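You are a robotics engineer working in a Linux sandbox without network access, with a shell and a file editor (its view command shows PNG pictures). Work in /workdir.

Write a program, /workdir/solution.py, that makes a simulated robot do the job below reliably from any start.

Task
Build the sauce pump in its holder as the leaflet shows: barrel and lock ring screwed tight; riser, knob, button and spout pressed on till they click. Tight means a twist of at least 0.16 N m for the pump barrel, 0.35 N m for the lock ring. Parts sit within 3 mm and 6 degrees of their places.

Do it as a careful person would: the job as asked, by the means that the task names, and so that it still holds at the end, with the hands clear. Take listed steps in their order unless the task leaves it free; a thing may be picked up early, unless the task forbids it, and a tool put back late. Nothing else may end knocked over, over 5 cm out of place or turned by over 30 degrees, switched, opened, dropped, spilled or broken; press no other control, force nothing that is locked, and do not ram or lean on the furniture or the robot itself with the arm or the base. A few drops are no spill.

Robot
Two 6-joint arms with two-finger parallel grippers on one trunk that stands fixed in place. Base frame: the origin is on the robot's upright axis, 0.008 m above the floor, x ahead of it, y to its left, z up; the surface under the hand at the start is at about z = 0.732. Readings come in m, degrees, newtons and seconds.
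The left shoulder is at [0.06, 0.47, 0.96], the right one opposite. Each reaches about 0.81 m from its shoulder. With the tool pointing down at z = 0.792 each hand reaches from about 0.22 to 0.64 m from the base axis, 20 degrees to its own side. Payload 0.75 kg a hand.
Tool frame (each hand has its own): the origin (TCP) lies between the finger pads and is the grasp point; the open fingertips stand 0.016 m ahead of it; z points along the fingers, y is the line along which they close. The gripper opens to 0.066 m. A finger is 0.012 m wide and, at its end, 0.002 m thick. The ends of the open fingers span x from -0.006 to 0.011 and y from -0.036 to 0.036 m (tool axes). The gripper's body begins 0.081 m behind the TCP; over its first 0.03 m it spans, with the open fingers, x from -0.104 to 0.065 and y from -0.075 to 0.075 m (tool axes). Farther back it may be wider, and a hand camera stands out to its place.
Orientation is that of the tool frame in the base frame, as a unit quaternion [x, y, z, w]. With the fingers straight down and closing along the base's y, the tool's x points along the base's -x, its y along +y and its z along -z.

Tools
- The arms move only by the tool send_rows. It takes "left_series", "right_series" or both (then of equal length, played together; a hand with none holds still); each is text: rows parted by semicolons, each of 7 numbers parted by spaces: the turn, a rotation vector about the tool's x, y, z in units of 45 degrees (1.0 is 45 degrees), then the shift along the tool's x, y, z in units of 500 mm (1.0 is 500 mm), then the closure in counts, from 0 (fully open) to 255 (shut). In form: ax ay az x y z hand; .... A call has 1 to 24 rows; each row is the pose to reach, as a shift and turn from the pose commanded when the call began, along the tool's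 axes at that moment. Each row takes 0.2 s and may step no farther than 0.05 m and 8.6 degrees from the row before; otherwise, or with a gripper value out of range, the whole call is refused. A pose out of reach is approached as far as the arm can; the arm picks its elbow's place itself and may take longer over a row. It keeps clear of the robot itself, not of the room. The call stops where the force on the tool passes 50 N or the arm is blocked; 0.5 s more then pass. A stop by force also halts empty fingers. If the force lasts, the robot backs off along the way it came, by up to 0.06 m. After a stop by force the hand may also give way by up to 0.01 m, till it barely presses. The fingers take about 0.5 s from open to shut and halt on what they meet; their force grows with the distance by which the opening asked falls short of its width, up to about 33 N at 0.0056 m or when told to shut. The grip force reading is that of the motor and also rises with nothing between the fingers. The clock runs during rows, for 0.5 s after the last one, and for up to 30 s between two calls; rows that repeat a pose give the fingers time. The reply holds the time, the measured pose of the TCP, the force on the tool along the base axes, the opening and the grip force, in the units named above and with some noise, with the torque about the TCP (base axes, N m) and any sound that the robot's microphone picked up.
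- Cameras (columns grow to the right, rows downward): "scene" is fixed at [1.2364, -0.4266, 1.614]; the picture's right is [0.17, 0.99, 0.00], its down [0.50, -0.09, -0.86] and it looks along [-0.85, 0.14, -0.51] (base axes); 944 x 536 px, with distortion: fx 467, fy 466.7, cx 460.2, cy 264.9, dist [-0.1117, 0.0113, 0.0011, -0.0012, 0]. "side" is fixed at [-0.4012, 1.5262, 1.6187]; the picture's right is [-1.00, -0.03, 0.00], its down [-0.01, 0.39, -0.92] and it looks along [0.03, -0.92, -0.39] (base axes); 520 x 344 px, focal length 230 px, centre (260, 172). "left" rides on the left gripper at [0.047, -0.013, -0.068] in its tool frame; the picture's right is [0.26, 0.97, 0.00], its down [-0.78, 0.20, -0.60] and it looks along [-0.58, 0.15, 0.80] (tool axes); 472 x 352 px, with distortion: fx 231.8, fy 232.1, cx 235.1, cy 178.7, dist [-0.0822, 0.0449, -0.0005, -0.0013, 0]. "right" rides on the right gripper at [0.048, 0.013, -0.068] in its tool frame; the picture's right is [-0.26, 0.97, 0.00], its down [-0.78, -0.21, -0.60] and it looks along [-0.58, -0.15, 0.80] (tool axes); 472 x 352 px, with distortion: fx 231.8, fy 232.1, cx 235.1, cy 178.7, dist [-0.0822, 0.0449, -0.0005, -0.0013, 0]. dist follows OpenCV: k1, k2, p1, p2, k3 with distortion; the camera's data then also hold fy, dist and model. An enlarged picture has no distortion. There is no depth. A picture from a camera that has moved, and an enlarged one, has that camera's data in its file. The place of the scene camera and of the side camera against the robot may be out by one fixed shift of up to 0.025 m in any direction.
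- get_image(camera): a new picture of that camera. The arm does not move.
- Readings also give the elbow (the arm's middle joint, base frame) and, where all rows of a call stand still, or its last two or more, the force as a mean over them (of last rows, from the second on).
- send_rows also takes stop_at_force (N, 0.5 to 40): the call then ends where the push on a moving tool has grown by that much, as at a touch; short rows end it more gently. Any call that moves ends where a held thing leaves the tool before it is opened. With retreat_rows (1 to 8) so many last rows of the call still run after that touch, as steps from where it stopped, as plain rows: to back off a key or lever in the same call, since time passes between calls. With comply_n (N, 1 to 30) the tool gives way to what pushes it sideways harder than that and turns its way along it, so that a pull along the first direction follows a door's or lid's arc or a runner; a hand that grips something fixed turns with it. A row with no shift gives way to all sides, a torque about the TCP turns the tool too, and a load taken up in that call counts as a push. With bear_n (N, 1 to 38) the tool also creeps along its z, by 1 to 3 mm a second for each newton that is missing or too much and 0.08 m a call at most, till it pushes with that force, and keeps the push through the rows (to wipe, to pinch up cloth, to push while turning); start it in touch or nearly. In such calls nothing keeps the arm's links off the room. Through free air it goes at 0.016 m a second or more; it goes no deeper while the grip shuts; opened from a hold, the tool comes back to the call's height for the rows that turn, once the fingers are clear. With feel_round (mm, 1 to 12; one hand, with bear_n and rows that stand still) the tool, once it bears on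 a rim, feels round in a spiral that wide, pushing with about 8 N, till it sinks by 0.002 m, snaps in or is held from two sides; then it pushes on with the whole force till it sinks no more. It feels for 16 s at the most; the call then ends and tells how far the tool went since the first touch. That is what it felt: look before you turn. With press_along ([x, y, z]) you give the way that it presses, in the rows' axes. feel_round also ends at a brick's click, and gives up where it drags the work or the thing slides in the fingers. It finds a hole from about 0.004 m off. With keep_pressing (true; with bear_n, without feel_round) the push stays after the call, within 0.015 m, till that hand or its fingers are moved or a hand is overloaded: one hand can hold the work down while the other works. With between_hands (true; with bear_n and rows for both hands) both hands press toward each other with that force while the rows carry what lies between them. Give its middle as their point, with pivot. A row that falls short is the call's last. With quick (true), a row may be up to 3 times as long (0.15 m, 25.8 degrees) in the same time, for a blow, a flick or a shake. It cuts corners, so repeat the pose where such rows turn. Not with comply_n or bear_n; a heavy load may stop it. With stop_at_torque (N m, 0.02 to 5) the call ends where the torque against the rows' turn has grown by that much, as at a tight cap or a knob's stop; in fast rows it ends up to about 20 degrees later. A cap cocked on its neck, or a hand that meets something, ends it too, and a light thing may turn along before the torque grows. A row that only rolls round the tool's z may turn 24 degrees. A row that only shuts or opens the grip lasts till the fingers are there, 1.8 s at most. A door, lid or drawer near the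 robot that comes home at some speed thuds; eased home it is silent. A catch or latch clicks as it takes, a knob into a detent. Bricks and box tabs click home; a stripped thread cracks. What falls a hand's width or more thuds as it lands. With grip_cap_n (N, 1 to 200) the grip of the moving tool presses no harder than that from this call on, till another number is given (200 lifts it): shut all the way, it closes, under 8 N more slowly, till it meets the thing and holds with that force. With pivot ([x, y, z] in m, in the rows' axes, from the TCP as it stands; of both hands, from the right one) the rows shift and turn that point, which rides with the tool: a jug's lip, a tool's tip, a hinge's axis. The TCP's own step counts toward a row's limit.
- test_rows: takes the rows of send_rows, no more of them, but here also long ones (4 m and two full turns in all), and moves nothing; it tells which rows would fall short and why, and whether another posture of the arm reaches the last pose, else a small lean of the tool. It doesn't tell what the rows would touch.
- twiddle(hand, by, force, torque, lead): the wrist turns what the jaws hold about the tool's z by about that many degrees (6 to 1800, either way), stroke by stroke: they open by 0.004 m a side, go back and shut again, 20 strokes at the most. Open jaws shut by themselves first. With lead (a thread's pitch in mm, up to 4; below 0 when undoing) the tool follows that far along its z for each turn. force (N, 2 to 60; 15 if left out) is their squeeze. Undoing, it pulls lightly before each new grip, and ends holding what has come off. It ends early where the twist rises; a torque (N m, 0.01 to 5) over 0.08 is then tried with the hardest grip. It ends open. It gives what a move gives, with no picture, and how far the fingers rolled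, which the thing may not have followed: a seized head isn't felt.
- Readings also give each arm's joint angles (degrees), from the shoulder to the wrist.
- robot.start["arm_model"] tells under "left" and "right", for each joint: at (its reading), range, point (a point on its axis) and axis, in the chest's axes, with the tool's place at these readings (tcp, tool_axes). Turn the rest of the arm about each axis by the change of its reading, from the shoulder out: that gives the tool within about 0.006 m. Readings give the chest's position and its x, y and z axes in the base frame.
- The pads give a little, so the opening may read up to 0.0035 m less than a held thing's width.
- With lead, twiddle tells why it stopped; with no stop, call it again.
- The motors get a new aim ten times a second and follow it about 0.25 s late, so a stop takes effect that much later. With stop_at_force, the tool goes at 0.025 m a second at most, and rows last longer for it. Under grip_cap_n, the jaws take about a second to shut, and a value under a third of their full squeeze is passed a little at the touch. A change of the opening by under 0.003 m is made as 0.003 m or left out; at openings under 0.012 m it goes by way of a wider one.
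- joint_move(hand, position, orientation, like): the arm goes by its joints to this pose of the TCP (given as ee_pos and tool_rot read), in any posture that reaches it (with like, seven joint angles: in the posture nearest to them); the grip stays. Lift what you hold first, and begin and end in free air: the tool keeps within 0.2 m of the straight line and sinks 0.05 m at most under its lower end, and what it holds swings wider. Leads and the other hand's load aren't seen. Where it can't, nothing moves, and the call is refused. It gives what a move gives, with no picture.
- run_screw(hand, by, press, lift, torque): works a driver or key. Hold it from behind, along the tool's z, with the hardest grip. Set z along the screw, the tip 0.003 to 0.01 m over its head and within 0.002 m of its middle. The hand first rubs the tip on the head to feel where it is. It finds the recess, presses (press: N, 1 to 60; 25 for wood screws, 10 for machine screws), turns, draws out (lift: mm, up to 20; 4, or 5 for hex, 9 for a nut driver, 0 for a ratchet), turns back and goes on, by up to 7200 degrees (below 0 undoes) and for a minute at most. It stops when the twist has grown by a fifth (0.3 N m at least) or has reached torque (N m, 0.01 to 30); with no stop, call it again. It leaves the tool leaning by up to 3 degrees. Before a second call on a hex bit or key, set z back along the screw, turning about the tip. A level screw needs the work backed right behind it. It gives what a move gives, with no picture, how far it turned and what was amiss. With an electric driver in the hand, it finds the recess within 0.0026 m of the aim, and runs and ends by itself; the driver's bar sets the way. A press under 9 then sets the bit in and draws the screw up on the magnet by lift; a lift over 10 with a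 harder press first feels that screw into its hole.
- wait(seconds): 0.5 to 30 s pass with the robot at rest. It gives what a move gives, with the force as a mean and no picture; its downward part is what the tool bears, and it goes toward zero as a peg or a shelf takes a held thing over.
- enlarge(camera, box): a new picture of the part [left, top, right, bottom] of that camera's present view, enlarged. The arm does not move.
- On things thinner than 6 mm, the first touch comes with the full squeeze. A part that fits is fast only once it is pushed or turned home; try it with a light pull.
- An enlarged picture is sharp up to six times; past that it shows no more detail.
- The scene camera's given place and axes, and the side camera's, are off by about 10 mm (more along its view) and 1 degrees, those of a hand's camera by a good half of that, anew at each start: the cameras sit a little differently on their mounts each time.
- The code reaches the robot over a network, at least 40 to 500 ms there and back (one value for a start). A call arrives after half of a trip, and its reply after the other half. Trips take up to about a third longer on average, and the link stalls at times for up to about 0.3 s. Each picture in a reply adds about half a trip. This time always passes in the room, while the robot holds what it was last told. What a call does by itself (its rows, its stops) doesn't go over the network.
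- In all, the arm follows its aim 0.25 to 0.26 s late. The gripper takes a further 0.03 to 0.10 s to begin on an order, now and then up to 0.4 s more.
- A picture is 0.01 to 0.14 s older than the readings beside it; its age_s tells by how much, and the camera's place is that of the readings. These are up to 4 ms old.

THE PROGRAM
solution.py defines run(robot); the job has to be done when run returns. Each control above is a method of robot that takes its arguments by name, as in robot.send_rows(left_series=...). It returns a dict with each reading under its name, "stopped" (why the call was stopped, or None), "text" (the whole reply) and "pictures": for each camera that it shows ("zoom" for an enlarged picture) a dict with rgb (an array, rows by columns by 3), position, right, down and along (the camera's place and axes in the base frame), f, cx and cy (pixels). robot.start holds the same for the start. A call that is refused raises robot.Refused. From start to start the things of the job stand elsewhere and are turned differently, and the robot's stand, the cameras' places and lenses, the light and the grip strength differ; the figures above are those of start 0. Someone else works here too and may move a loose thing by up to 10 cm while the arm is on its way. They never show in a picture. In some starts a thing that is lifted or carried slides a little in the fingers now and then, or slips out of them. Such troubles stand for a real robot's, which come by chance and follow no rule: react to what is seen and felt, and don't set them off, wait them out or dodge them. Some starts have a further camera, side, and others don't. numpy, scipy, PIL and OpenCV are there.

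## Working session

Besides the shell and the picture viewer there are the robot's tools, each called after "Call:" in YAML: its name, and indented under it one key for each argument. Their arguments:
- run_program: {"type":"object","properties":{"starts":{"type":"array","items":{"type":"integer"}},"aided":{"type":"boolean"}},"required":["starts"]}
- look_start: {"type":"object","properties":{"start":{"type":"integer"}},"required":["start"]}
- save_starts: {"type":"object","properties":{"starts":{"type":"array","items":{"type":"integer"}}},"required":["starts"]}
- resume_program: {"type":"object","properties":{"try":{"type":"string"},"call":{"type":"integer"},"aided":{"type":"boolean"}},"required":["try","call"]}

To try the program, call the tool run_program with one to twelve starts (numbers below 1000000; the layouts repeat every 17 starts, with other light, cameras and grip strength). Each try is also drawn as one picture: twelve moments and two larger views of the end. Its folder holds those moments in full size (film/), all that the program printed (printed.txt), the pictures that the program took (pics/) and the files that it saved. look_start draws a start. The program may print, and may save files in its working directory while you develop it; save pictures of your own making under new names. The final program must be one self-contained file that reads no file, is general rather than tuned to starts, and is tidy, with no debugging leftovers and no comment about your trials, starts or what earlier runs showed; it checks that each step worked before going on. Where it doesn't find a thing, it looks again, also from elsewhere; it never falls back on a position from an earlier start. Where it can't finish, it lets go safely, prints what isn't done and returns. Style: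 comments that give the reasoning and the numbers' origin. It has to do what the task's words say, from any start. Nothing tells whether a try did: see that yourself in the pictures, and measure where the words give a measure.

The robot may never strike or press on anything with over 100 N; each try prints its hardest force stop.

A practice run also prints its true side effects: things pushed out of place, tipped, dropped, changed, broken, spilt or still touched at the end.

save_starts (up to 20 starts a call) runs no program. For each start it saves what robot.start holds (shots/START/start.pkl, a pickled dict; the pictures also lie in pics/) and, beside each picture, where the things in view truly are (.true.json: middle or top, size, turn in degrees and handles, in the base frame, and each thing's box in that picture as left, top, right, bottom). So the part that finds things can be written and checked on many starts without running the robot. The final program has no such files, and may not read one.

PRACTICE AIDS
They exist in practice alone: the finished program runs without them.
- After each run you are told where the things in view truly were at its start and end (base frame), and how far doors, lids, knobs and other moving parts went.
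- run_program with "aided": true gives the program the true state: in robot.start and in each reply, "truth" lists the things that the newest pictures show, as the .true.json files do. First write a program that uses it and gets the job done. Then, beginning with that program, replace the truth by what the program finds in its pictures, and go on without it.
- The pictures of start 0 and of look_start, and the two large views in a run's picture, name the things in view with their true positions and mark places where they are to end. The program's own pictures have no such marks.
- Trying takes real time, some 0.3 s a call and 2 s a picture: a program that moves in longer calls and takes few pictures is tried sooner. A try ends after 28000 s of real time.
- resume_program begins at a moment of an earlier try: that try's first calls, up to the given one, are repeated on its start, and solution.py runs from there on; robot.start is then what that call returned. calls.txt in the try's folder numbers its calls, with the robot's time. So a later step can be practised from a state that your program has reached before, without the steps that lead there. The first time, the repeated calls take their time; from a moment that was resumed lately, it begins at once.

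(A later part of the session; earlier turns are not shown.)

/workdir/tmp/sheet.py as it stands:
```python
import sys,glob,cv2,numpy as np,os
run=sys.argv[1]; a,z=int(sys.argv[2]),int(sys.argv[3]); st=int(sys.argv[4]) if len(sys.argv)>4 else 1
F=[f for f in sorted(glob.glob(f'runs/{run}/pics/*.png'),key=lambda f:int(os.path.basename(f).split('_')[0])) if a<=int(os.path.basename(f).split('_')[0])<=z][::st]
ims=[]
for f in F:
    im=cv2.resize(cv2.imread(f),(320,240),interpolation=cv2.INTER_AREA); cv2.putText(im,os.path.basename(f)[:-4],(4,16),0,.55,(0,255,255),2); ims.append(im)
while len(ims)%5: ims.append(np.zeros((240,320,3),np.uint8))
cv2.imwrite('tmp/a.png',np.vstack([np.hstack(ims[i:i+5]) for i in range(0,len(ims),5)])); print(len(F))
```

View /workdir/tmp/a.png

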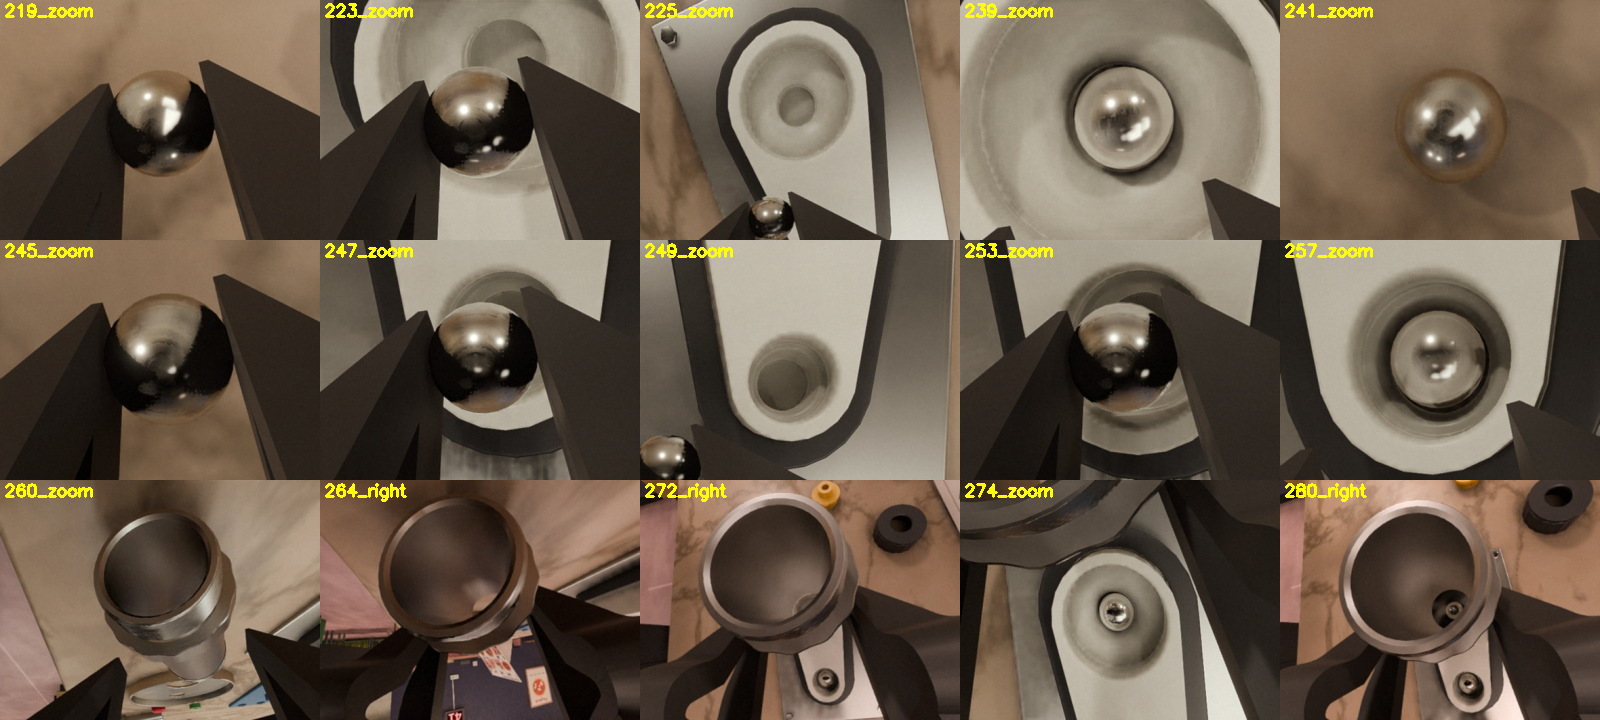

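```bash
cd /workdir && cat src/m_handle.py
```

```text
# ---------------------------------------------------------------- handling parts

SHUT = 0.5 * MM  # what the gap reads at the most with nothing between the pads
PLAY = (4, 0.8, 4, 2, 9, 2)  # a held part gives way along the pads, and turns about the line between them


def fit_in_hand(bench, grips, spread):
    """The likeliest grip near these in the held part's newest picture, and the share of the part's lines that are met."""
    thing, view = bench.held, bench.held.views[-1]
    shape, view = (SPRING_ENVELOPE, outlined(view, thing.middle)) if thing.kind is SPRING else (thing.shape, view)
    places = [place for grip in grips for place in thing.kind.rolls(view.tool @ grip, 36 if len(grips) == 1 else 0)]
    place, share = likeliest(shape, places, [view], spread, view.tool, bench.hiders(thing))
    return share, inverse(view.tool) @ thing.kind.like(place, view.tool @ bench.grip)


def slips(bench):
    """The grips that the held part may have swung and slid to without leaving the pads."""
    down = unit(-bench.working.tool[2, :3] * [1, 0, 1])
    pads = np.array([[PAD_X, bench.working.gap / 2, z] for z in np.linspace(-TIP_Z, TIP_Z, 5)])
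    grips = [turned(shifted(bench.grip, slide * MM * down), rot_y(swing), pads[3])
             for slide in (0, 12, 24, -12) for swing in sorted(range(-60, 61, 15), key=abs)]
    return [grip for grip in grips if bench.held.shape.depth(apply(inverse(grip), pads)).min() < 6 * MM] or grips[:1]


def measure_grip(bench):
    """See how the held part lies in the fingers, where it may have slid or swung round."""
    def close_look(grip):
        thing.place, thing.views = arm.tool @ grip, []
        bench.snap(arm, thing)
        near, wider = (fit_in_hand(bench, [grip], spread) for spread in ((1.2, 0.8, 1.2, 1.5, 2.5, 1.5), PLAY))
        return wider if wider[0] > near[0] + 0.03 else near

    arm, thing = bench.working, bench.held
    if arm.gap < SHUT:
        raise Lost("it is no longer in the fingers")
    share, grip = close_look(bench.grip)
    # Some of a long part's lines are met however it lies, so only a match as good as at the pick proves its pose.
    if share < max(FOUND, 0.9 * thing.clarity * (thing.kind is not SPRING)):
        bench.snap(arm, thing, 30 * MM)
        other = fit_in_hand(bench, slips(bench), PLAY)[1]
        log(" wide", round(share, 2), round(thing.kind.apart(other, grip) / MM, 1))
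        if thing.kind.apart(other, grip) > 3 * MM:
            its_share, other = close_look(other)
            share, grip = (its_share, other) if its_share > share + 0.03 else (share, grip)
    log(" in hand", round(share, 2), fmt(grip @ inverse(bench.grip)), arm.gap, true(thing.kind.name), apply(arm.tool @ grip, thing.shape.middle).round(3).tolist())
    if share > 0.7 * FOUND:
        bench.grip = grip
    elif not holds(arm, bench.width):
        raise Lost("it is no longer in the fingers")
    thing.place = arm.tool @ bench.grip


def has_shifted(bench):
    """Measure the grip again, and tell whether it has changed by more than the measurement's scatter."""
    before = bench.grip
    measure_grip(bench)
    return bench.held.kind.apart(before, bench.grip) > 3 * MM


def check_grip(bench):
    """Look whether a rim has pushed the held part round. The old grip is kept, so that the hand backs straight out."""
    before = bench.grip
    changed, bench.grip = has_shifted(bench), before
    if changed:
        raise Trouble("it has shifted in the fingers")


def holds(arm, width):
    """Whether the fingers have shut on something of this width. The pads give by up to 3.5 mm."""
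    return max(width - 4.5 * MM, SHUT) < arm.gap < width + 1.5 * MM


def take(bench, thing, hold, lift):
    """Pick a part up, unless a last look shows that it lies too far off for this hold."""
    arm, planned = hold.arm, thing.place
    bench.travel(arm, arm.postures(drawn_back(hold.tool, 40 * MM)), hold.gap)
    bench.snap(arm, thing)
    thing.clarity = bench.measure(thing, (3, 3, 0.8, 1, 1, 3), 1)
    log(" hover", round(thing.clarity, 2), fmt(inverse(planned) @ thing.place))
    if thing.clarity < FOUND:
        raise Lost("it is no longer there")
    if thing.kind.apart(planned, thing.place) > 5 * MM:
        return
    tool = thing.place @ inverse(planned) @ hold.tool
    arm.settle(tool, tool[:3, 2], 1.6 * MM)
    # The closing fingers centre the part between them.
    grip = shifted(inverse(arm.tool) @ thing.place, [0, -(inverse(arm.tool) @ tool)[1, 3], 0])
    arm.set_gap(0)
    log(" gap", arm.gap, round(hold.width, 4))
    if not holds(arm, hold.width):
        raise Lost("the fingers missed it")
    bench.held, bench.grip, bench.width, bench.origin = thing, grip, hold.width, thing.place
    arm.load, start = thing.kind.bulk.mass, arm.tool
    # What is too heavy to lift so far out is drawn nearer first.
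    for pull in (0, 0.03, 0.06, 0.09):
        arm.move(shifted(start, lift * UP + pull * arm.inward(start[:3, 3])), 10 * MM)
        if arm.tool[2, 3] - start[2, 3] > 0.4 * lift or burden(arm.q, arm.load) < HEAVY:
            break
    measure_grip(bench)


def height_over(bench, place):
    return (bench.working.tool @ bench.grip)[2, 3] - place[2, 3]


def steer(bench, place, poses, force=0):
    """Take the held part through poses over a place, pressing it down. Returns the height that it gets to."""
    bench.working.bear(poses @ inverse(bench.grip), force, bench.grip[:3, 3])
    trace(bench, place)
    # The valve block tips out of its holder if the pump is pushed aside.
    if length((bench.working.tool @ bench.grip - place)[:2, 3]) > 6 * MM:
        raise Trouble("it is pushed aside")
    return height_over(bench, place)


def glide(bench, place, heights, force=0):
    return steer(bench, place, [shifted(place, height * UP) for height in heights], force)


def sink(bench, place, lowest):
    """Lower the held part over a place until it rests, or is down to lowest. Returns its height.

    The arm gives by 1 mm for 2 N, so a step of 4 mm that is blocked presses lightly and shows as a lag.
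    Sticking joints also lag for a step or two, but then hardly any force is read.
    """
    height, stalls = height_over(bench, place), 0
    while height > lowest and stalls < (2 if bench.working.force[2] > 4 else 4):
        step = 2 * MM if stalls else min(4 * MM, height - lowest + 2 * MM)
        before, height = height, glide(bench, place, height - step * np.array([0.4, 0.7, 0.85, 0.94, 0.98, 1]), 2 * stalls)
        stalls = stalls + 1 if before - height < 0.8 * MM else 0
    trace()
    return height


def sunflower(k):
    """Points that cover a disc evenly, from its middle outward."""
    return rot_z(137.5 * k) @ [0.5 * MM * np.sqrt(k), 0, 0]


def rock(bench, place, home):
    """Walk a part down a rod that it grips, by rocking it. Under a plain push the soft arm would lunge as it frees.

    Where it stalls above the height home it is pressed harder, and a little aside in case it rests on a rim.
    """
    height, force, stalls = height_over(bench, place), 6, 0
    axis = bench.working.inward(place[:3, 3])
    while height > 1.5 * MM and force < 24:
        here = shifted(place, height * UP + sunflower(2 * stalls))
        poses = [turned(here, rot(axis * np.radians(tilt)), apply(here, bench.held.shape.middle))
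                 for tilt in (-4, 0, 4, 0) * 4 + (0,)]
        before, height = height, steer(bench, place, poses, force)
        force, stalls = (force + 2, stalls + 1) if before - height < 0.8 * MM else (max(force - 1, 5), 0)
        if before - height > 6 * MM or stalls > 1 and height < home:
            break
    trace()
    if force >= 24:
        raise Trouble("it sticks on the rod")


def peck(bench, place, rim):
    """Find the opening for a part that rests on a rim at this height. Returns the place where it went in.

    It is lifted and set down on point after point: sliding it would drag the loose parts along.
    """
    arm, bias, depth = bench.working, np.zeros(3), 3.5 * MM
    for count, offset in enumerate(map(sunflower, range(18))):
        if count % 5 == 3:
            check_grip(bench)
        spot = shifted(place, offset - bias)
        if glide(bench, spot, rim + np.r_[MM * np.array([4, 6, 6, 4, 2.5, 1.5, 0.7]), np.linspace(0, -depth, 6)]) < rim - 1.5 * MM:
            trace()
            return spot
        bias[:2] += 0.35 * ((arm.tool @ bench.grip)[:3, 3] - place[:3, 3] - offset)[:2]
        # It is to be set down with 3 to 7 N.
        depth = np.clip(depth + 0.7 * MM * np.sign(arm.force[2].clip(3, 7) - arm.force[2]), 3.5 * MM, 7 * MM)
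    trace()
    raise Trouble("it does not go in")


def feed(bench, place, lowest, home, rubbing):
    """Lower the held part into a place, past all rims. Returns the line it took.

    Below the height rubbing it grips the rod. It is in once it rests below the height home.
    """
    spot = place
    for _ in range(10):
        height = sink(bench, spot, lowest)
        if height < rubbing:
            rock(bench, place, home)
        if height < home:
            return spot
        if height >= rubbing:
            spot = peck(bench, place, height)
    raise Trouble("it does not go in")


def stir(bench, place):
    """Swivel the lid on the barrel. Its small hole may hang on the riser's shoulder unfelt, as it tips in the fingers."""
    for height in (4 * MM, 1 * MM):
        steer(bench, place, [shifted(place, height * UP) @ pose(rot_z(2.5 * np.sin(phase)), [1.2 * MM * np.cos(phase), 0, 0])
                             for phase in np.radians(range(0, 720, 36))] + [shifted(place, height * UP)] * 2)
    sink(bench, place, -1 * MM)


def back_off(arm, points):
    """Draw the hand back along its fingers until they are well clear of these points, as far as the arm can."""
    goal = None
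    for by in np.arange(20, 91, 10) * MM:
        if not arm.reaches(drawn_back(arm.tool, by)):
            break
        goal = drawn_back(arm.tool, by)
        if by > 35 * MM and hand_clearance(apply(inverse(goal), points), arm.gap)[0] > 15 * MM:
            break
    if goal is not None:
        arm.move(goal, 8 * MM)


def let_go(bench, opening):
    arm, thing = bench.working, bench.held
    arm.load = 0
    arm.bear([arm.tool] * 2, 0)
    thing.place, thing.views, bench.held = arm.tool @ bench.grip, [], None
    arm.set_gap(bench.width + opening)
    back_off(arm, thing.skin)


def hover(bench, place, height):
    """Carry the held part to this height over a place. Returns False if it has slid so that the hold is no good."""
    arm = bench.working
    bench.travel(arm, arm.postures(shifted(place, height * UP) @ inverse(bench.grip)))
    return not has_shifted(bench)


def put_down(bench, hold):
    """Put the held part on the table, unless it has slid so that the hold is no good. Returns whether it did."""
    thing, place = bench.held, hold.tool @ bench.grip
    if hover(bench, place, hold.stop.lift):
        if sink(bench, place, -3 * MM) > 6 * MM:
            bench.working.move(shifted(bench.working.tool, 20 * MM * UP), 10 * MM)
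            bench.shunned.append(place[:2, 3])
            raise Trouble("it does not come down to the table")
        let_go(bench, hold.stop.opening)
        thing.place = thing.kind.like(hold.stop.rest.place)
    return not bench.held


def bring(bench, thing, goal, aside=False):
    """Get a part to hover over the goal, by way of stopovers if need be, and return its pose at the goal.

    With aside, get it only to a stopover.
    """
    for _ in range(12):
        hold = next_hold(bench, thing, goal, aside)
        log("hold", hold.arm.name, "lean", round(angle_between(hold.tool[:3, 2], -UP)), hold.tool[:3, 3], "pick" if not bench.held else "goal" if hold.stop is goal else "put", np.degrees(hold.arm.solve(hold.tool)[0]).round())
        if not bench.held:
            # What is stuck part way into the pump has to be lifted straight out.
            offset = goal.place[:3, 3] + goal.lift * UP - thing.place[:3, 3]
            take(bench, thing, hold, max(30 * MM, offset[2] * (length(offset[:2]) < 10 * MM)))
        elif hold.stop is goal:
            place = hold.tool @ bench.grip
            if hover(bench, place, goal.lift):
                return place
        elif put_down(bench, hold) and aside:
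            return thing.place
    raise Trouble("it keeps shifting")


def free_hand(bench):
    """Open the fingers a little and draw them back from whatever they are at."""
    arm, bench.held = bench.working, None
    arm.load = 0
    arm.bear([arm.tool] * 2, 0)
    if arm.closure == 255:
        arm.set_gap(arm.gap + OPENING)
    back_off(arm, bench.obstacles())
```

```bash
cd /workdir && cat src/n_build.py
```

```text
# ---------------------------------------------------------------- building the pump

class Step:
    """How a part goes into the pump, in millimetres in the pump's frame.

    Its foot passes the first rim at the height mouth and ends at seat; the landmark is the part that shows where.
    It is let go short above the seat: there its thread begins, or the fingers can follow no farther.
    Below the height rubs it may grip the rod. If it catches on its way down, it hangs tilted by so many degrees.
    """

    def __init__(self, kind, landmark, x, mouth, seat, short=0, opening=12, snaps=False, torque=0.0, rubs=0, hangs=0):
        self.kind, self.landmark, self.snaps, self.torque, self.hangs = kind, landmark, snaps, torque, hangs
        self.seat = pose(position=np.array([x, 0, seat]) * MM)
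        self.depth, self.short, self.opening = (mouth - seat - short) * MM, short * MM, opening * MM
        self.rubbing, self.thread = (rubs - seat) * MM, self.short if torque else 0

    def goal(self, pump):
        return Stop(shifted(pump.place @ self.seat, self.short * UP), 0, self.depth + 22 * MM, self.opening)

    def holds(self, pump, thing):
        """Whether a part sits at this place, or on its thread, as closely as the cameras can tell."""
        place = shifted(pump.place @ self.seat, self.thread * UP)
        found = self.kind.like(thing.place, place)
        shift = apply(found, thing.shape.middle) - apply(place, thing.shape.middle)
        return length(shift[:2]) < 5 * MM and abs(shift[2]) < 4 * MM and distance(place, found)[1] < (self.hangs / 2 or 6)


# The order is the leaflet's.
STEPS = (Step(BLOCK, HOLDER, 0, 18, 5),
         Step(BALL, BLOCK, 0, 39, 17, short=17, opening=5),
         Step(BALL, BLOCK, SPAN, 39, 17, short=22, opening=5),
         Step(BARREL, BLOCK, 0, 39, 27, short=4, opening=24, torque=0.16),
         Step(RISER, BLOCK, SPAN, 39, 27, opening=20, snaps=True),
         Step(SPRING, BARREL, 0, 128, 27, short=76, opening=6),
         Step(PISTON, BARREL, 0, 128, 72),
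         Step(GUIDE, BARREL, 0, 178, 118, rubs=163),
         Step(LID, GUIDE, 0, 178, 112, hangs=5),
         Step(LOCK_RING, GUIDE, 0, 178, 115, short=6, torque=0.35),
         Step(RING, LOCK_RING, 0, 178, 142, rubs=163),
         Step(RING, LOCK_RING, 0, 178, 151, rubs=163),
         Step(KNOB, RING, 0, 178, 167, snaps=True),
         Step(BUTTON, KNOB, 0, 190, 185, snaps=True),
         Step(SPOUT, RISER, SPAN, 136, 119, snaps=True))
PITCH = 2 * MM
EARLY = 150  # degrees; a thread gets tight within 30 degrees of its end
HOLD_DOWN = 12  # newtons that keep the loose valve block in its holder while a thread is turned
PRESSES = range(8, 45, 6)  # newtons; a push fit takes up to about 32
PRESSING_HEIGHT = {RISER: 109 * MM, KNOB: 18 * MM, BUTTON: 15 * MM, SPOUT: 32 * MM}
TURNING_HEIGHT = {BARREL: 86 * MM, LOCK_RING: 22 * MM}  # where the TCP sets the pads on the part's widest ring


class Pump:
    """The parts mounted so far. They move as one, as the valve block has some play in the holder."""

    def __init__(self, bench):
        if not any(thing.kind is HOLDER for thing in bench.things):
            bench.things.append(find_again(bench, HOLDER))
        self.holder = holder = next(thing for thing in bench.things if thing.kind is HOLDER)
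        self.parts = []
        self.place = pose(rot_z(bearing(holder.place[:3, 0])), holder.place[:3, 3])

    def part(self, kind):
        return [thing for thing in (self.holder, *self.parts) if thing.kind is kind][-1]

    def loose(self, bench, *kinds):
        return [thing for thing in bench.things if thing.kind in kinds and thing not in self.parts]

    def move(self, change, landmark):
        self.place = change @ self.place
        for thing in {landmark, *self.parts}:
            thing.place = change @ thing.place

    def sighted(self, bench, landmark):
        """The share of a landmark's lines that its newest picture shows, and by how much the pump is then off."""
        turn = 0.7 if landmark.kind in (HOLDER, BLOCK) else 0.001
        place, share = fit(landmark.shape, landmark.place, landmark.views[-1:], (1.8, 1.8, 2.5, 0.001, 0.001, turn),
                           hiders=bench.hiders(landmark))
        log(" mouth", round(share, 2), (place[:3, 3] - landmark.place[:3, 3]) / MM)
        return share, place @ inverse(landmark.place)


def peek(bench, thing, marks):
    """Take a close-up of these points of a thing, moving the hand aside just so far that its load does not hide them."""
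    arm, points, choices = bench.working, bench.obstacles(), []
    room = bench.clearance(arm, arm.q, points).clip(max=SAFE) - 5 * MM
    for reach, heading in [(0, 0), *itertools.product((0.02, 0.04, 0.06, 0.09, 0.12), range(0, 360, 30))]:
        q, fine = arm.solve(shifted(arm.tool, rot_z(heading) @ [reach, 0, 0]))
        if not reach or fine and np.all(bench.clearance(arm, q, points) > room):
            eye = apply(arm.forward(q), arm.mount[:3, 3])
            again = any(length(eye - view.eye) < 15 * MM for view in thing.views)
            choices.append((bench.shown(arm, q, thing, marks) - 4 * reach - 0.05 * strain(q) - 0.5 * again, q))
    q = max(choices, key=itemgetter(0))[1]
    arm.follow(arm.arc(arm.q, q, 15 * MM))
    bench.held.place = arm.tool @ bench.grip
    thing.views.append(arm.close_up(marks, 1.5))


def locate_mouth(bench, pump, step):
    """Measure the pump's place from the posture that will mount the part, so that the arm's own errors cancel."""
    landmark, mouth = pump.part(step.landmark), apply(pump.place @ step.seat, (step.short + step.depth) * UP)
    away = np.linalg.norm((landmark.skin - mouth) * [1, 1, 3], axis=1)
    marks, landmark.views = landmark.skin[away < away.min() + 15 * MM], []
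    share, change = 0, None
    for _ in range(3):
        if share < 1.4 * FOUND:
            peek(bench, landmark, marks[::len(marks) // 40 + 1])
            share, change = max((share, change), pump.sighted(bench, landmark), key=itemgetter(0))
    if share < FOUND:
        raise Trouble(f"the {step.landmark.name} does not show where it should")
    pump.move(change, landmark)
    return change


def locate_part(bench, pump, thing):
    """Measure a mounted part with the hand that hovers over it: the two arms may disagree by 5 mm."""
    bench.snap(bench.working, thing)
    share, change = pump.sighted(bench, thing)
    if share > 1.2 * FOUND:
        pump.move(change, thing)


def snap_home(bench, place):
    """Press the held part ever harder until it is heard to snap in, or slides in the fingers."""
    lowest = min(height_over(bench, place) - 4 * MM, -2.5 * MM)
    for force in PRESSES:
        if bench.working.snaps or glide(bench, place, [height_over(bench, place) - 1 * MM] * 3, force) < lowest:
            break
    trace()


def press(bench, pump, thing):
    """Press a part home with the tips of the shut fingers."""
    top, points, choices = apply(thing.place, PRESSING_HEIGHT[thing.kind] * UP), bench.obstacles(thing), []
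    tip = np.array([PAD_X, 0, TIP_Z])
    for arm, lean, heading in itertools.product(bench.arms, range(0, 46, 5), SPINS):
        tool = tool_pose(top, heading, lean) @ pose(position=-tip)
        q, fine = arm.solve([tool, shifted(tool, 25 * MM * UP)])
        if fine.all() and elbow_room(points, tool, 0, 0) > 2 * MM:
            choices.append(((lean / 25) ** 2 + strain(q).max(), arm, tool))
    if not choices:
        raise Trouble("no hand can press it")
    _, arm, tool = min(choices, key=itemgetter(0))
    bench.travel(arm, arm.postures(shifted(tool, 25 * MM * UP)), 0)
    locate_part(bench, pump, thing)
    tool = shifted(tool, apply(thing.place, PRESSING_HEIGHT[thing.kind] * UP) - top)
    arm.settle(shifted(tool, 7 * MM * UP), -UP, 1.2 * MM, tip)
    arm.snaps = 0
    for force in (0, 2, 4, *PRESSES):
        if not arm.snaps and length((arm.tool - tool)[:2, 3]) < 5 * MM:
            arm.bear([shifted(tool, (arm.tool[2, 3] - tool[2, 3] - (2 if force < 8 else 1) * MM) * UP)] * 3, force, tip)
            log(" press", force, miss(arm, tool), arm.force, extra(arm))
    arm.bear([arm.tool] * 2, 0)
    arm.move(shifted(tool, 25 * MM * UP), 8 * MM)
    if not arm.snaps:
        print(f"The {thing.kind.name} was pressed on firmly, but no click was heard.")


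def draw_out(bench, place, depth):
    """Lift the held part straight out of a place. Returns whether it came clear."""
    arm = bench.working
    for more in (18 * MM, 30 * MM):
        heights = np.linspace(height_over(bench, place), depth + more, 14)
        arm.follow(arm.postures([shifted(place, height * UP) @ inverse(bench.grip) for height in heights]))
        if height_over(bench, place) > depth + 8 * MM:
            return True
    return False


def line_up(bench, pump, step, thing):
    """Get a part to hang just above its mouth. Returns its pose at its place."""
    goal = step.goal(pump)
    off = thing.middle - apply(goal.place, thing.shape.middle)
    if not bench.held and length(off[:2]) < 5 * MM and -5 * MM < off[2] < step.rubbing:
        # It sticks on the rod. If it were lifted, the piston would come along.
        take(bench, thing, next_hold(bench, thing, goal, False), 0)
        if bench.held:
            return shifted(thing.kind.like(goal.place, thing.place), (thing.place - goal.place)[:3, 3] * [1, 1, 0])
    place = bring(bench, thing, goal)
    arm, place = bench.working, locate_mouth(bench, pump, step) @ place
    arm.move(shifted(place, (step.depth + 18 * MM) * UP) @ inverse(bench.grip), 12 * MM)
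    arm.settle(shifted(place, (step.depth + 4 * MM) * UP) @ inverse(bench.grip), -UP, 0.8 * MM, bench.grip[:3, 3])
    return place


def insert(bench, pump, step, thing):
    """Lower a part into its place and let go. Returns whether it was heard to snap in."""
    place = line_up(bench, pump, step, thing)
    arm = bench.working
    arm.snaps = 0
    try:
        # Heights are known to 2 mm or so. Apart from the button's, no rim is under 7 mm above a part's place.
        lowest, home = (1 if step.short > step.thread else -4) * MM, min(4.5 * MM, 0.6 * step.depth)
        if step.depth:
            place = feed(bench, place, lowest, home, step.rubbing)
        if step.hangs:
            stir(bench, place)
        elif height_over(bench, place) > max(2 * MM, step.rubbing) and not arm.snaps:
            check_grip(bench)
        if step.snaps:
            snap_home(bench, place)
    except Lost:
        raise
    except Trouble:
        trace()
        # A part that grips the rod is left there, as it would draw the piston out.
        if not arm.snaps and height_over(bench, place) > step.rubbing and draw_out(bench, place, step.depth):
            raise
    log(" release", true(thing.kind.name))
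    let_go(bench, step.opening)
    return arm.snaps > 0


def shows_in_place(bench, pump, step, thing):
    """Look whether a part that was let go has come to its place: from where the hand is, then from elsewhere.

    A slight tilt shows only from the side. So does the piston, whose head looks like the barrel's bore from above.
    """
    expected = thing.kind.like(shifted(pump.place @ step.seat, step.thread * UP))
    hanging = [expected @ pose(rot_y(-step.hangs), 2 * MM * UP)] if step.hangs else []
    for slant in (55, 45) if hanging or step.kind is PISTON else (None, 5, 35):
        thing.place = expected
        if slant:
            bench.look(thing, slant)
        else:
            bench.snap(bench.working, thing)
        share = bench.measure(thing, (1.5, 1.5, 1.5, 2, 2, 2), 1 + len(hanging), hanging)
        log(" after", round(share, 2), fmt(inverse(expected) @ thing.place), true(thing.kind.name))
        if share > max(FOUND, 0.6 * thing.clarity) and step.holds(pump, thing):
            return True
    return False


def longest_stroke(bench, thing):
    """The arm and its poses, 4 degrees apart, that turn a mounted part farthest clockwise.

    An upright hand only rolls its wrist. Where the arms are too short for that, a leaning hand circles the part.
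    """
    points, centre, best = bench.obstacles(thing), apply(thing.place, TURNING_HEIGHT[thing.kind] * UP), (0, None, None)
    for arm, lean, roll in itertools.product(bench.arms, range(0, 41, 5), (0, 180)):
        tools = np.array([tool_pose(centre, -heading, lean, roll) for heading in range(0, 720, 4)])
        q, fine = arm.solve([tools, drawn_back(tools, 22 * MM)])
        good = fine.all(0) & (strain(q).max(0) < 1.2)
        good[1:] &= np.abs(np.diff(q[0], axis=0)).max(1) < 0.3
        for run in np.split(np.arange(len(tools)), np.nonzero(~good)[0]):
            run = run[1:73]
            merit = len(run) * np.exp(-lean / 30 - strain(q[0, run]).sum() / (len(run) + 1))
            if merit > best[0] and all(elbow_room(points, tool, FULL_GAP, FULL_GAP) > 0 for tool in tools[run[::4]]):
                best = merit, arm, tools[run]
    if best[1] is None:
        raise Trouble("no hand can turn it")
    return best[1:]


def turn(arm, first, span, left, torque, force):
    """Turn the gripped part by up to span degrees. Returns how far it went, whether it is tight and whether the pads slid.

    The twist is read between short calls, as a stop on torque misses a thread that is tight from the outset.
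    The calls get shorter still when few degrees of the thread are left.
    """
    # The joints' friction shows in the reading, the more so the more the hand leans.
    friction = 0.12 + 0.12 * length(first[:2, 2])
    start, width, angle, firm, miss = shifted(first, (arm.tool[2, 3] - first[2, 3]) * UP), arm.gap, 0, 0, np.zeros(3)
    arm.bear([start] * 2, force)
    while angle < span and firm < 2 and abs(arm.gap - width) < 2 * MM and length(miss) < 4.5 * MM:
        step = 1 if arm.moment[2] > friction + 0.13 else np.clip(left - angle - 20, 4, 32)
        angles = np.linspace(angle, min(angle + step, span), int(step / 4) + 2)[1:]
        tools = [shifted(turned(start, rot_z(-each), start[:3, 3]), -PITCH * each / 360 * UP) for each in angles]
        arm.bear(tools, force)
        angle, miss = angles[-1], (arm.tool - tools[-1])[:3, 3]
        firm = firm + 1 if arm.moment[2] > torque + friction + 0.12 else 0
        _tr.append(f"{angle:.0f}:{arm.moment[2]:.2f}/{arm.force[2]:.0f}/{distance(arm.tool, tools[-1])[1]:.1f}/{distance(arm.tool, tools[-1])[0] / MM:.1f}{extra(arm)}")
    trace()
    arm.bear([arm.tool] * 2, 0)
    return angle, firm >= 2, miss[2] < -3.5 * MM


def screw(bench, pump, step, thing):
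    """Turn a part that stands on its thread until it is tight, stroke by stroke."""
    arm, tools = longest_stroke(bench, thing)
    log(" stroke", arm.name, len(tools) * 4, "lean", round(angle_between(tools[0][:3, 2], -UP)), np.degrees(arm.solve(tools[[0, -1]])[0]).round().tolist())
    begun, force, higher = thing.place, HOLD_DOWN, 0
    left = 360 * (begun - pump.place @ step.seat)[2, 3] / PITCH
    bench.travel(arm, arm.postures(drawn_back(tools[0], 45 * MM)), FULL_GAP)
    locate_part(bench, pump, thing)
    while True:
        first = shifted(tools[0], (thing.place - begun)[:3, 3] + higher * UP)
        arm.settle(first, first[:3, 2], 1.5 * MM)
        arm.set_gap(0)
        angle, tight, slid = turn(arm, first, 4 * len(tools) - 4, 0 if higher else left, step.torque, force)
        left -= angle
        thing.place = shifted(pump.place @ step.seat, PITCH * max(left, 0) / 360 * UP)
        # Slippery pads need their hold for the twist. A thread may take up to a turn to catch.
        force, done = max(force - 4 * slid, 4), tight or left < -400
        if tight and left > EARLY and higher < 4 * MM:
            # The fingertips may have rubbed on what is below.
            done, higher = False, higher + 2.5 * MM
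        arm.set_gap(FULL_GAP)
        arm.move(drawn_back(arm.tool, (45 if done else 22) * MM), 8 * MM)
        if done:
            break
        arm.follow(arm.postures(drawn_back(tools[:int(angle / 4) + 1:2][::-1], 22 * MM)))
    log(" tight", tight, left, force, true(thing.kind.name))
    if not tight:
        print(f"The {thing.kind.name} was turned until the fingers slipped, but the full twist was not felt.")
    elif left > EARLY:
        print(f"The {thing.kind.name} is tight {left:.0f} degrees before the end of its thread, so it may sit high.")


def in_the_way(bench, pump, ghost, thing):
    """Whether a part lies where these points of the pump will be, or will be hard to take once they are there."""
    away = cKDTree(ghost).query(thing.skin)[0].min()
    # The fingers that set the valve block down come to just above the holder's wall, which a ball hardly tops.
    if away < (6 if thing.kind is BALL else 25) * MM or away > 0.25:
        return away < 0.25
    choices, points = sorted(picks(bench, thing), key=itemgetter(0)), bench.obstacles(thing)

    def easiest(*clouds, best=np.inf):
        for hold in choices:
            if hold.cost < best:
                best = min(best, hold.cost + sum(crowding(cloud, hold) for cloud in clouds))
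        return best

    if easiest(points) == np.inf:
        points = bench.obstacles(*pump.loose(bench, *PARTS))
    limit = easiest(points) + STOPOVER
    return limit <= easiest(points, ghost, best=limit) < np.inf


def blocker(bench, pump, step, thing):
    """A loose part near this one or near its goal, without which there would be a way; or None."""
    goal, others = step.goal(pump), [other for other in pump.loose(bench, *PARTS) if other is not thing]
    for other in sorted(others, key=lambda other: cdist(other.skin, [thing.middle, goal.place[:3, 3]]).min())[:5]:
        bench.things.remove(other)
        first = cheapest_chain(bench, thing, goal, free_stops(bench, thing), False)[1]
        bench.things.append(other)
        if first:
            return other
    return None


def find_on_pump(bench, pump, step):
    """A part that sits anywhere on its way into the pump, or None."""
    for height in np.arange(step.thread, step.short + step.depth + 10 * MM, 20 * MM):
        merit, thing = examine(bench, step.kind, [shifted(pump.place @ step.seat, (height + more * MM) * UP) for more in (0, -7, 7)])
        if merit > FOUND:
            return thing
    return None


def recover(bench, pump, step, thing, ghost):
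    """Find a part that got lost, on its way from where it was last seen to where its ghost is."""
    bench.things.remove(thing)
    if length((ghost.middle - apply(pump.place @ step.seat, thing.shape.middle))[:2]) < 20 * MM:
        bench.ghosts = [ghost]
        found = find_on_pump(bench, pump, step)
    else:
        merit, found = examine(bench, thing.kind, [thing.place]) if sunk(bench, thing.kind, thing.place) > -15 * MM else (0, None)
        found = merit > 1.3 * FOUND and found
    found = found or find_again(bench, step.kind, thing.middle, ghost.middle)
    thing.place, thing.views, bench.ghosts = found.place, found.views, []
    bench.things.append(thing)
    log("found", thing.middle, true(thing.kind.name))


def persist(bench, pump, step, thing, action, clearing=False):
    """Carry out an action on a part. If it goes wrong, start over, and first find the part unless it is still held."""
    for tries_left in reversed(range(7)):
        try:
            return action(bench, pump, step, thing)
        except Trouble as trouble:
            print(f"{thing.kind.name}: {trouble}")
            log("TROUBLE", trouble, true(thing.kind.name), extra(bench.working))
            ghost = Thing(step.kind, bench.working.tool @ bench.grip if bench.held else thing.place)
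            if isinstance(trouble, Lost) or not bench.held:
                free_hand(bench)
            if not tries_left:
                raise
            other = isinstance(trouble, Barred) and not (clearing or bench.held) and blocker(bench, pump, step, thing)
        if other:
            log("ASIDE blocker", other.kind.name)
            persist(bench, pump, [later for later in STEPS if later.kind is other.kind][-1], other, set_aside, True)
        elif not bench.held:
            recover(bench, pump, step, thing, ghost)


def set_aside(bench, pump, step, thing):
    bring(bench, thing, step.goal(pump), aside=True)


def set_in(bench, pump, step, thing):
    """Get a part to its place. Returns whether it was heard to snap in."""
    if not bench.held and step.holds(pump, thing):
        return False
    snapped = insert(bench, pump, step, thing)
    if not shows_in_place(bench, pump, step, thing):
        if not snapped:
            raise Lost("it does not show at its place")
        # Pulling it off would lift the whole pump.
        print(f"The {thing.kind.name} has clicked, but does not show quite at its place.")
    return snapped


def fasten(bench, pump, step, thing):
    """Screw or press on a part that is in place. It is not taken off again, as the valve block would come along."""
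    thing.place = shifted(pump.place @ step.seat, step.thread * UP)
    for tries_left in reversed(range(3)):
        try:
            return screw(bench, pump, step, thing) if step.torque else press(bench, pump, thing)
        except Trouble as trouble:
            print(f"{thing.kind.name}: {trouble}")
            log("TROUBLE", trouble, true(thing.kind.name), extra(bench.working))
            free_hand(bench)
            if not tries_left:
                raise
        check_pump(bench, pump)


def check_pump(bench, pump):
    """Look whether the valve block still sits in its holder."""
    block = pump.part(BLOCK)
    bench.look(block, 45)
    place, share = fit(block.shape, block.place, block.views[-1:], (2, 2, 1, 1, 1, 1), hiders=bench.hiders(block))
    if share < FOUND or BLOCK.apart(place, block.place) > 6 * MM:
        raise Trouble("the valve block has left its holder")


def carry_out(bench, pump, step):
    """One step of the leaflet, after moving the later parts that it would cover up."""
    if step.kind in (BLOCK, BARREL, RISER, LID):
        ghost = apply(pump.place @ step.seat, step.kind.shape.skin)
        for later in STEPS[STEPS.index(step) + 1:]:
            for thing in pump.loose(bench, later.kind):
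                if in_the_way(bench, pump, ghost, thing):
                    log("ASIDE", thing.kind.name)
                    persist(bench, pump, later, thing, set_aside)
    if not pump.loose(bench, step.kind):
        bench.things.append(find_again(bench, step.kind))
    thing = pump.loose(bench, step.kind)[0]
    snapped = persist(bench, pump, step, thing, set_in)
    if step.torque or step.snaps and not snapped:
        fasten(bench, pump, step, thing)
    thing.place = pump.place @ step.seat
    pump.parts.append(thing)


def withdraw(bench):
    """Put down what is still held, and take the hands clear."""
    for _ in range(3):
        if bench.held:
            points = bench.obstacles()
            choices = [hold for stop in free_stops(bench, bench.held) + [Stop(bench.origin, 5 * STOPOVER)] for hold in puts(bench, stop)]
            if choices:
                put_down(bench, min(choices, key=lambda hold: hold.cost + crowding(points, hold)))
    if bench.working:
        bench.travel(bench.working, PARKED)


def run(robot):
    bench, steps = Bench(robot), list(STEPS)
    try:
        take_stock(bench)
        pump = Pump(bench)
        while steps:
            carry_out(bench, pump, steps[0])
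            del steps[0]
    except (Trouble, robot.Refused) as trouble:
        print(f"Stopped: {trouble}. Not done:", ", ".join(step.kind.name for step in steps))
    try:
        withdraw(bench)
    except (Trouble, robot.Refused) as trouble:
        print(f"The hands are not back at rest: {trouble}")
```

```bash
cd /workdir && ls runs/052_start104/pics | tail -2; python3 tmp/sheet.py 052_start104 395 700
```

```text
614_zoom.json
614_zoom.png
46
```

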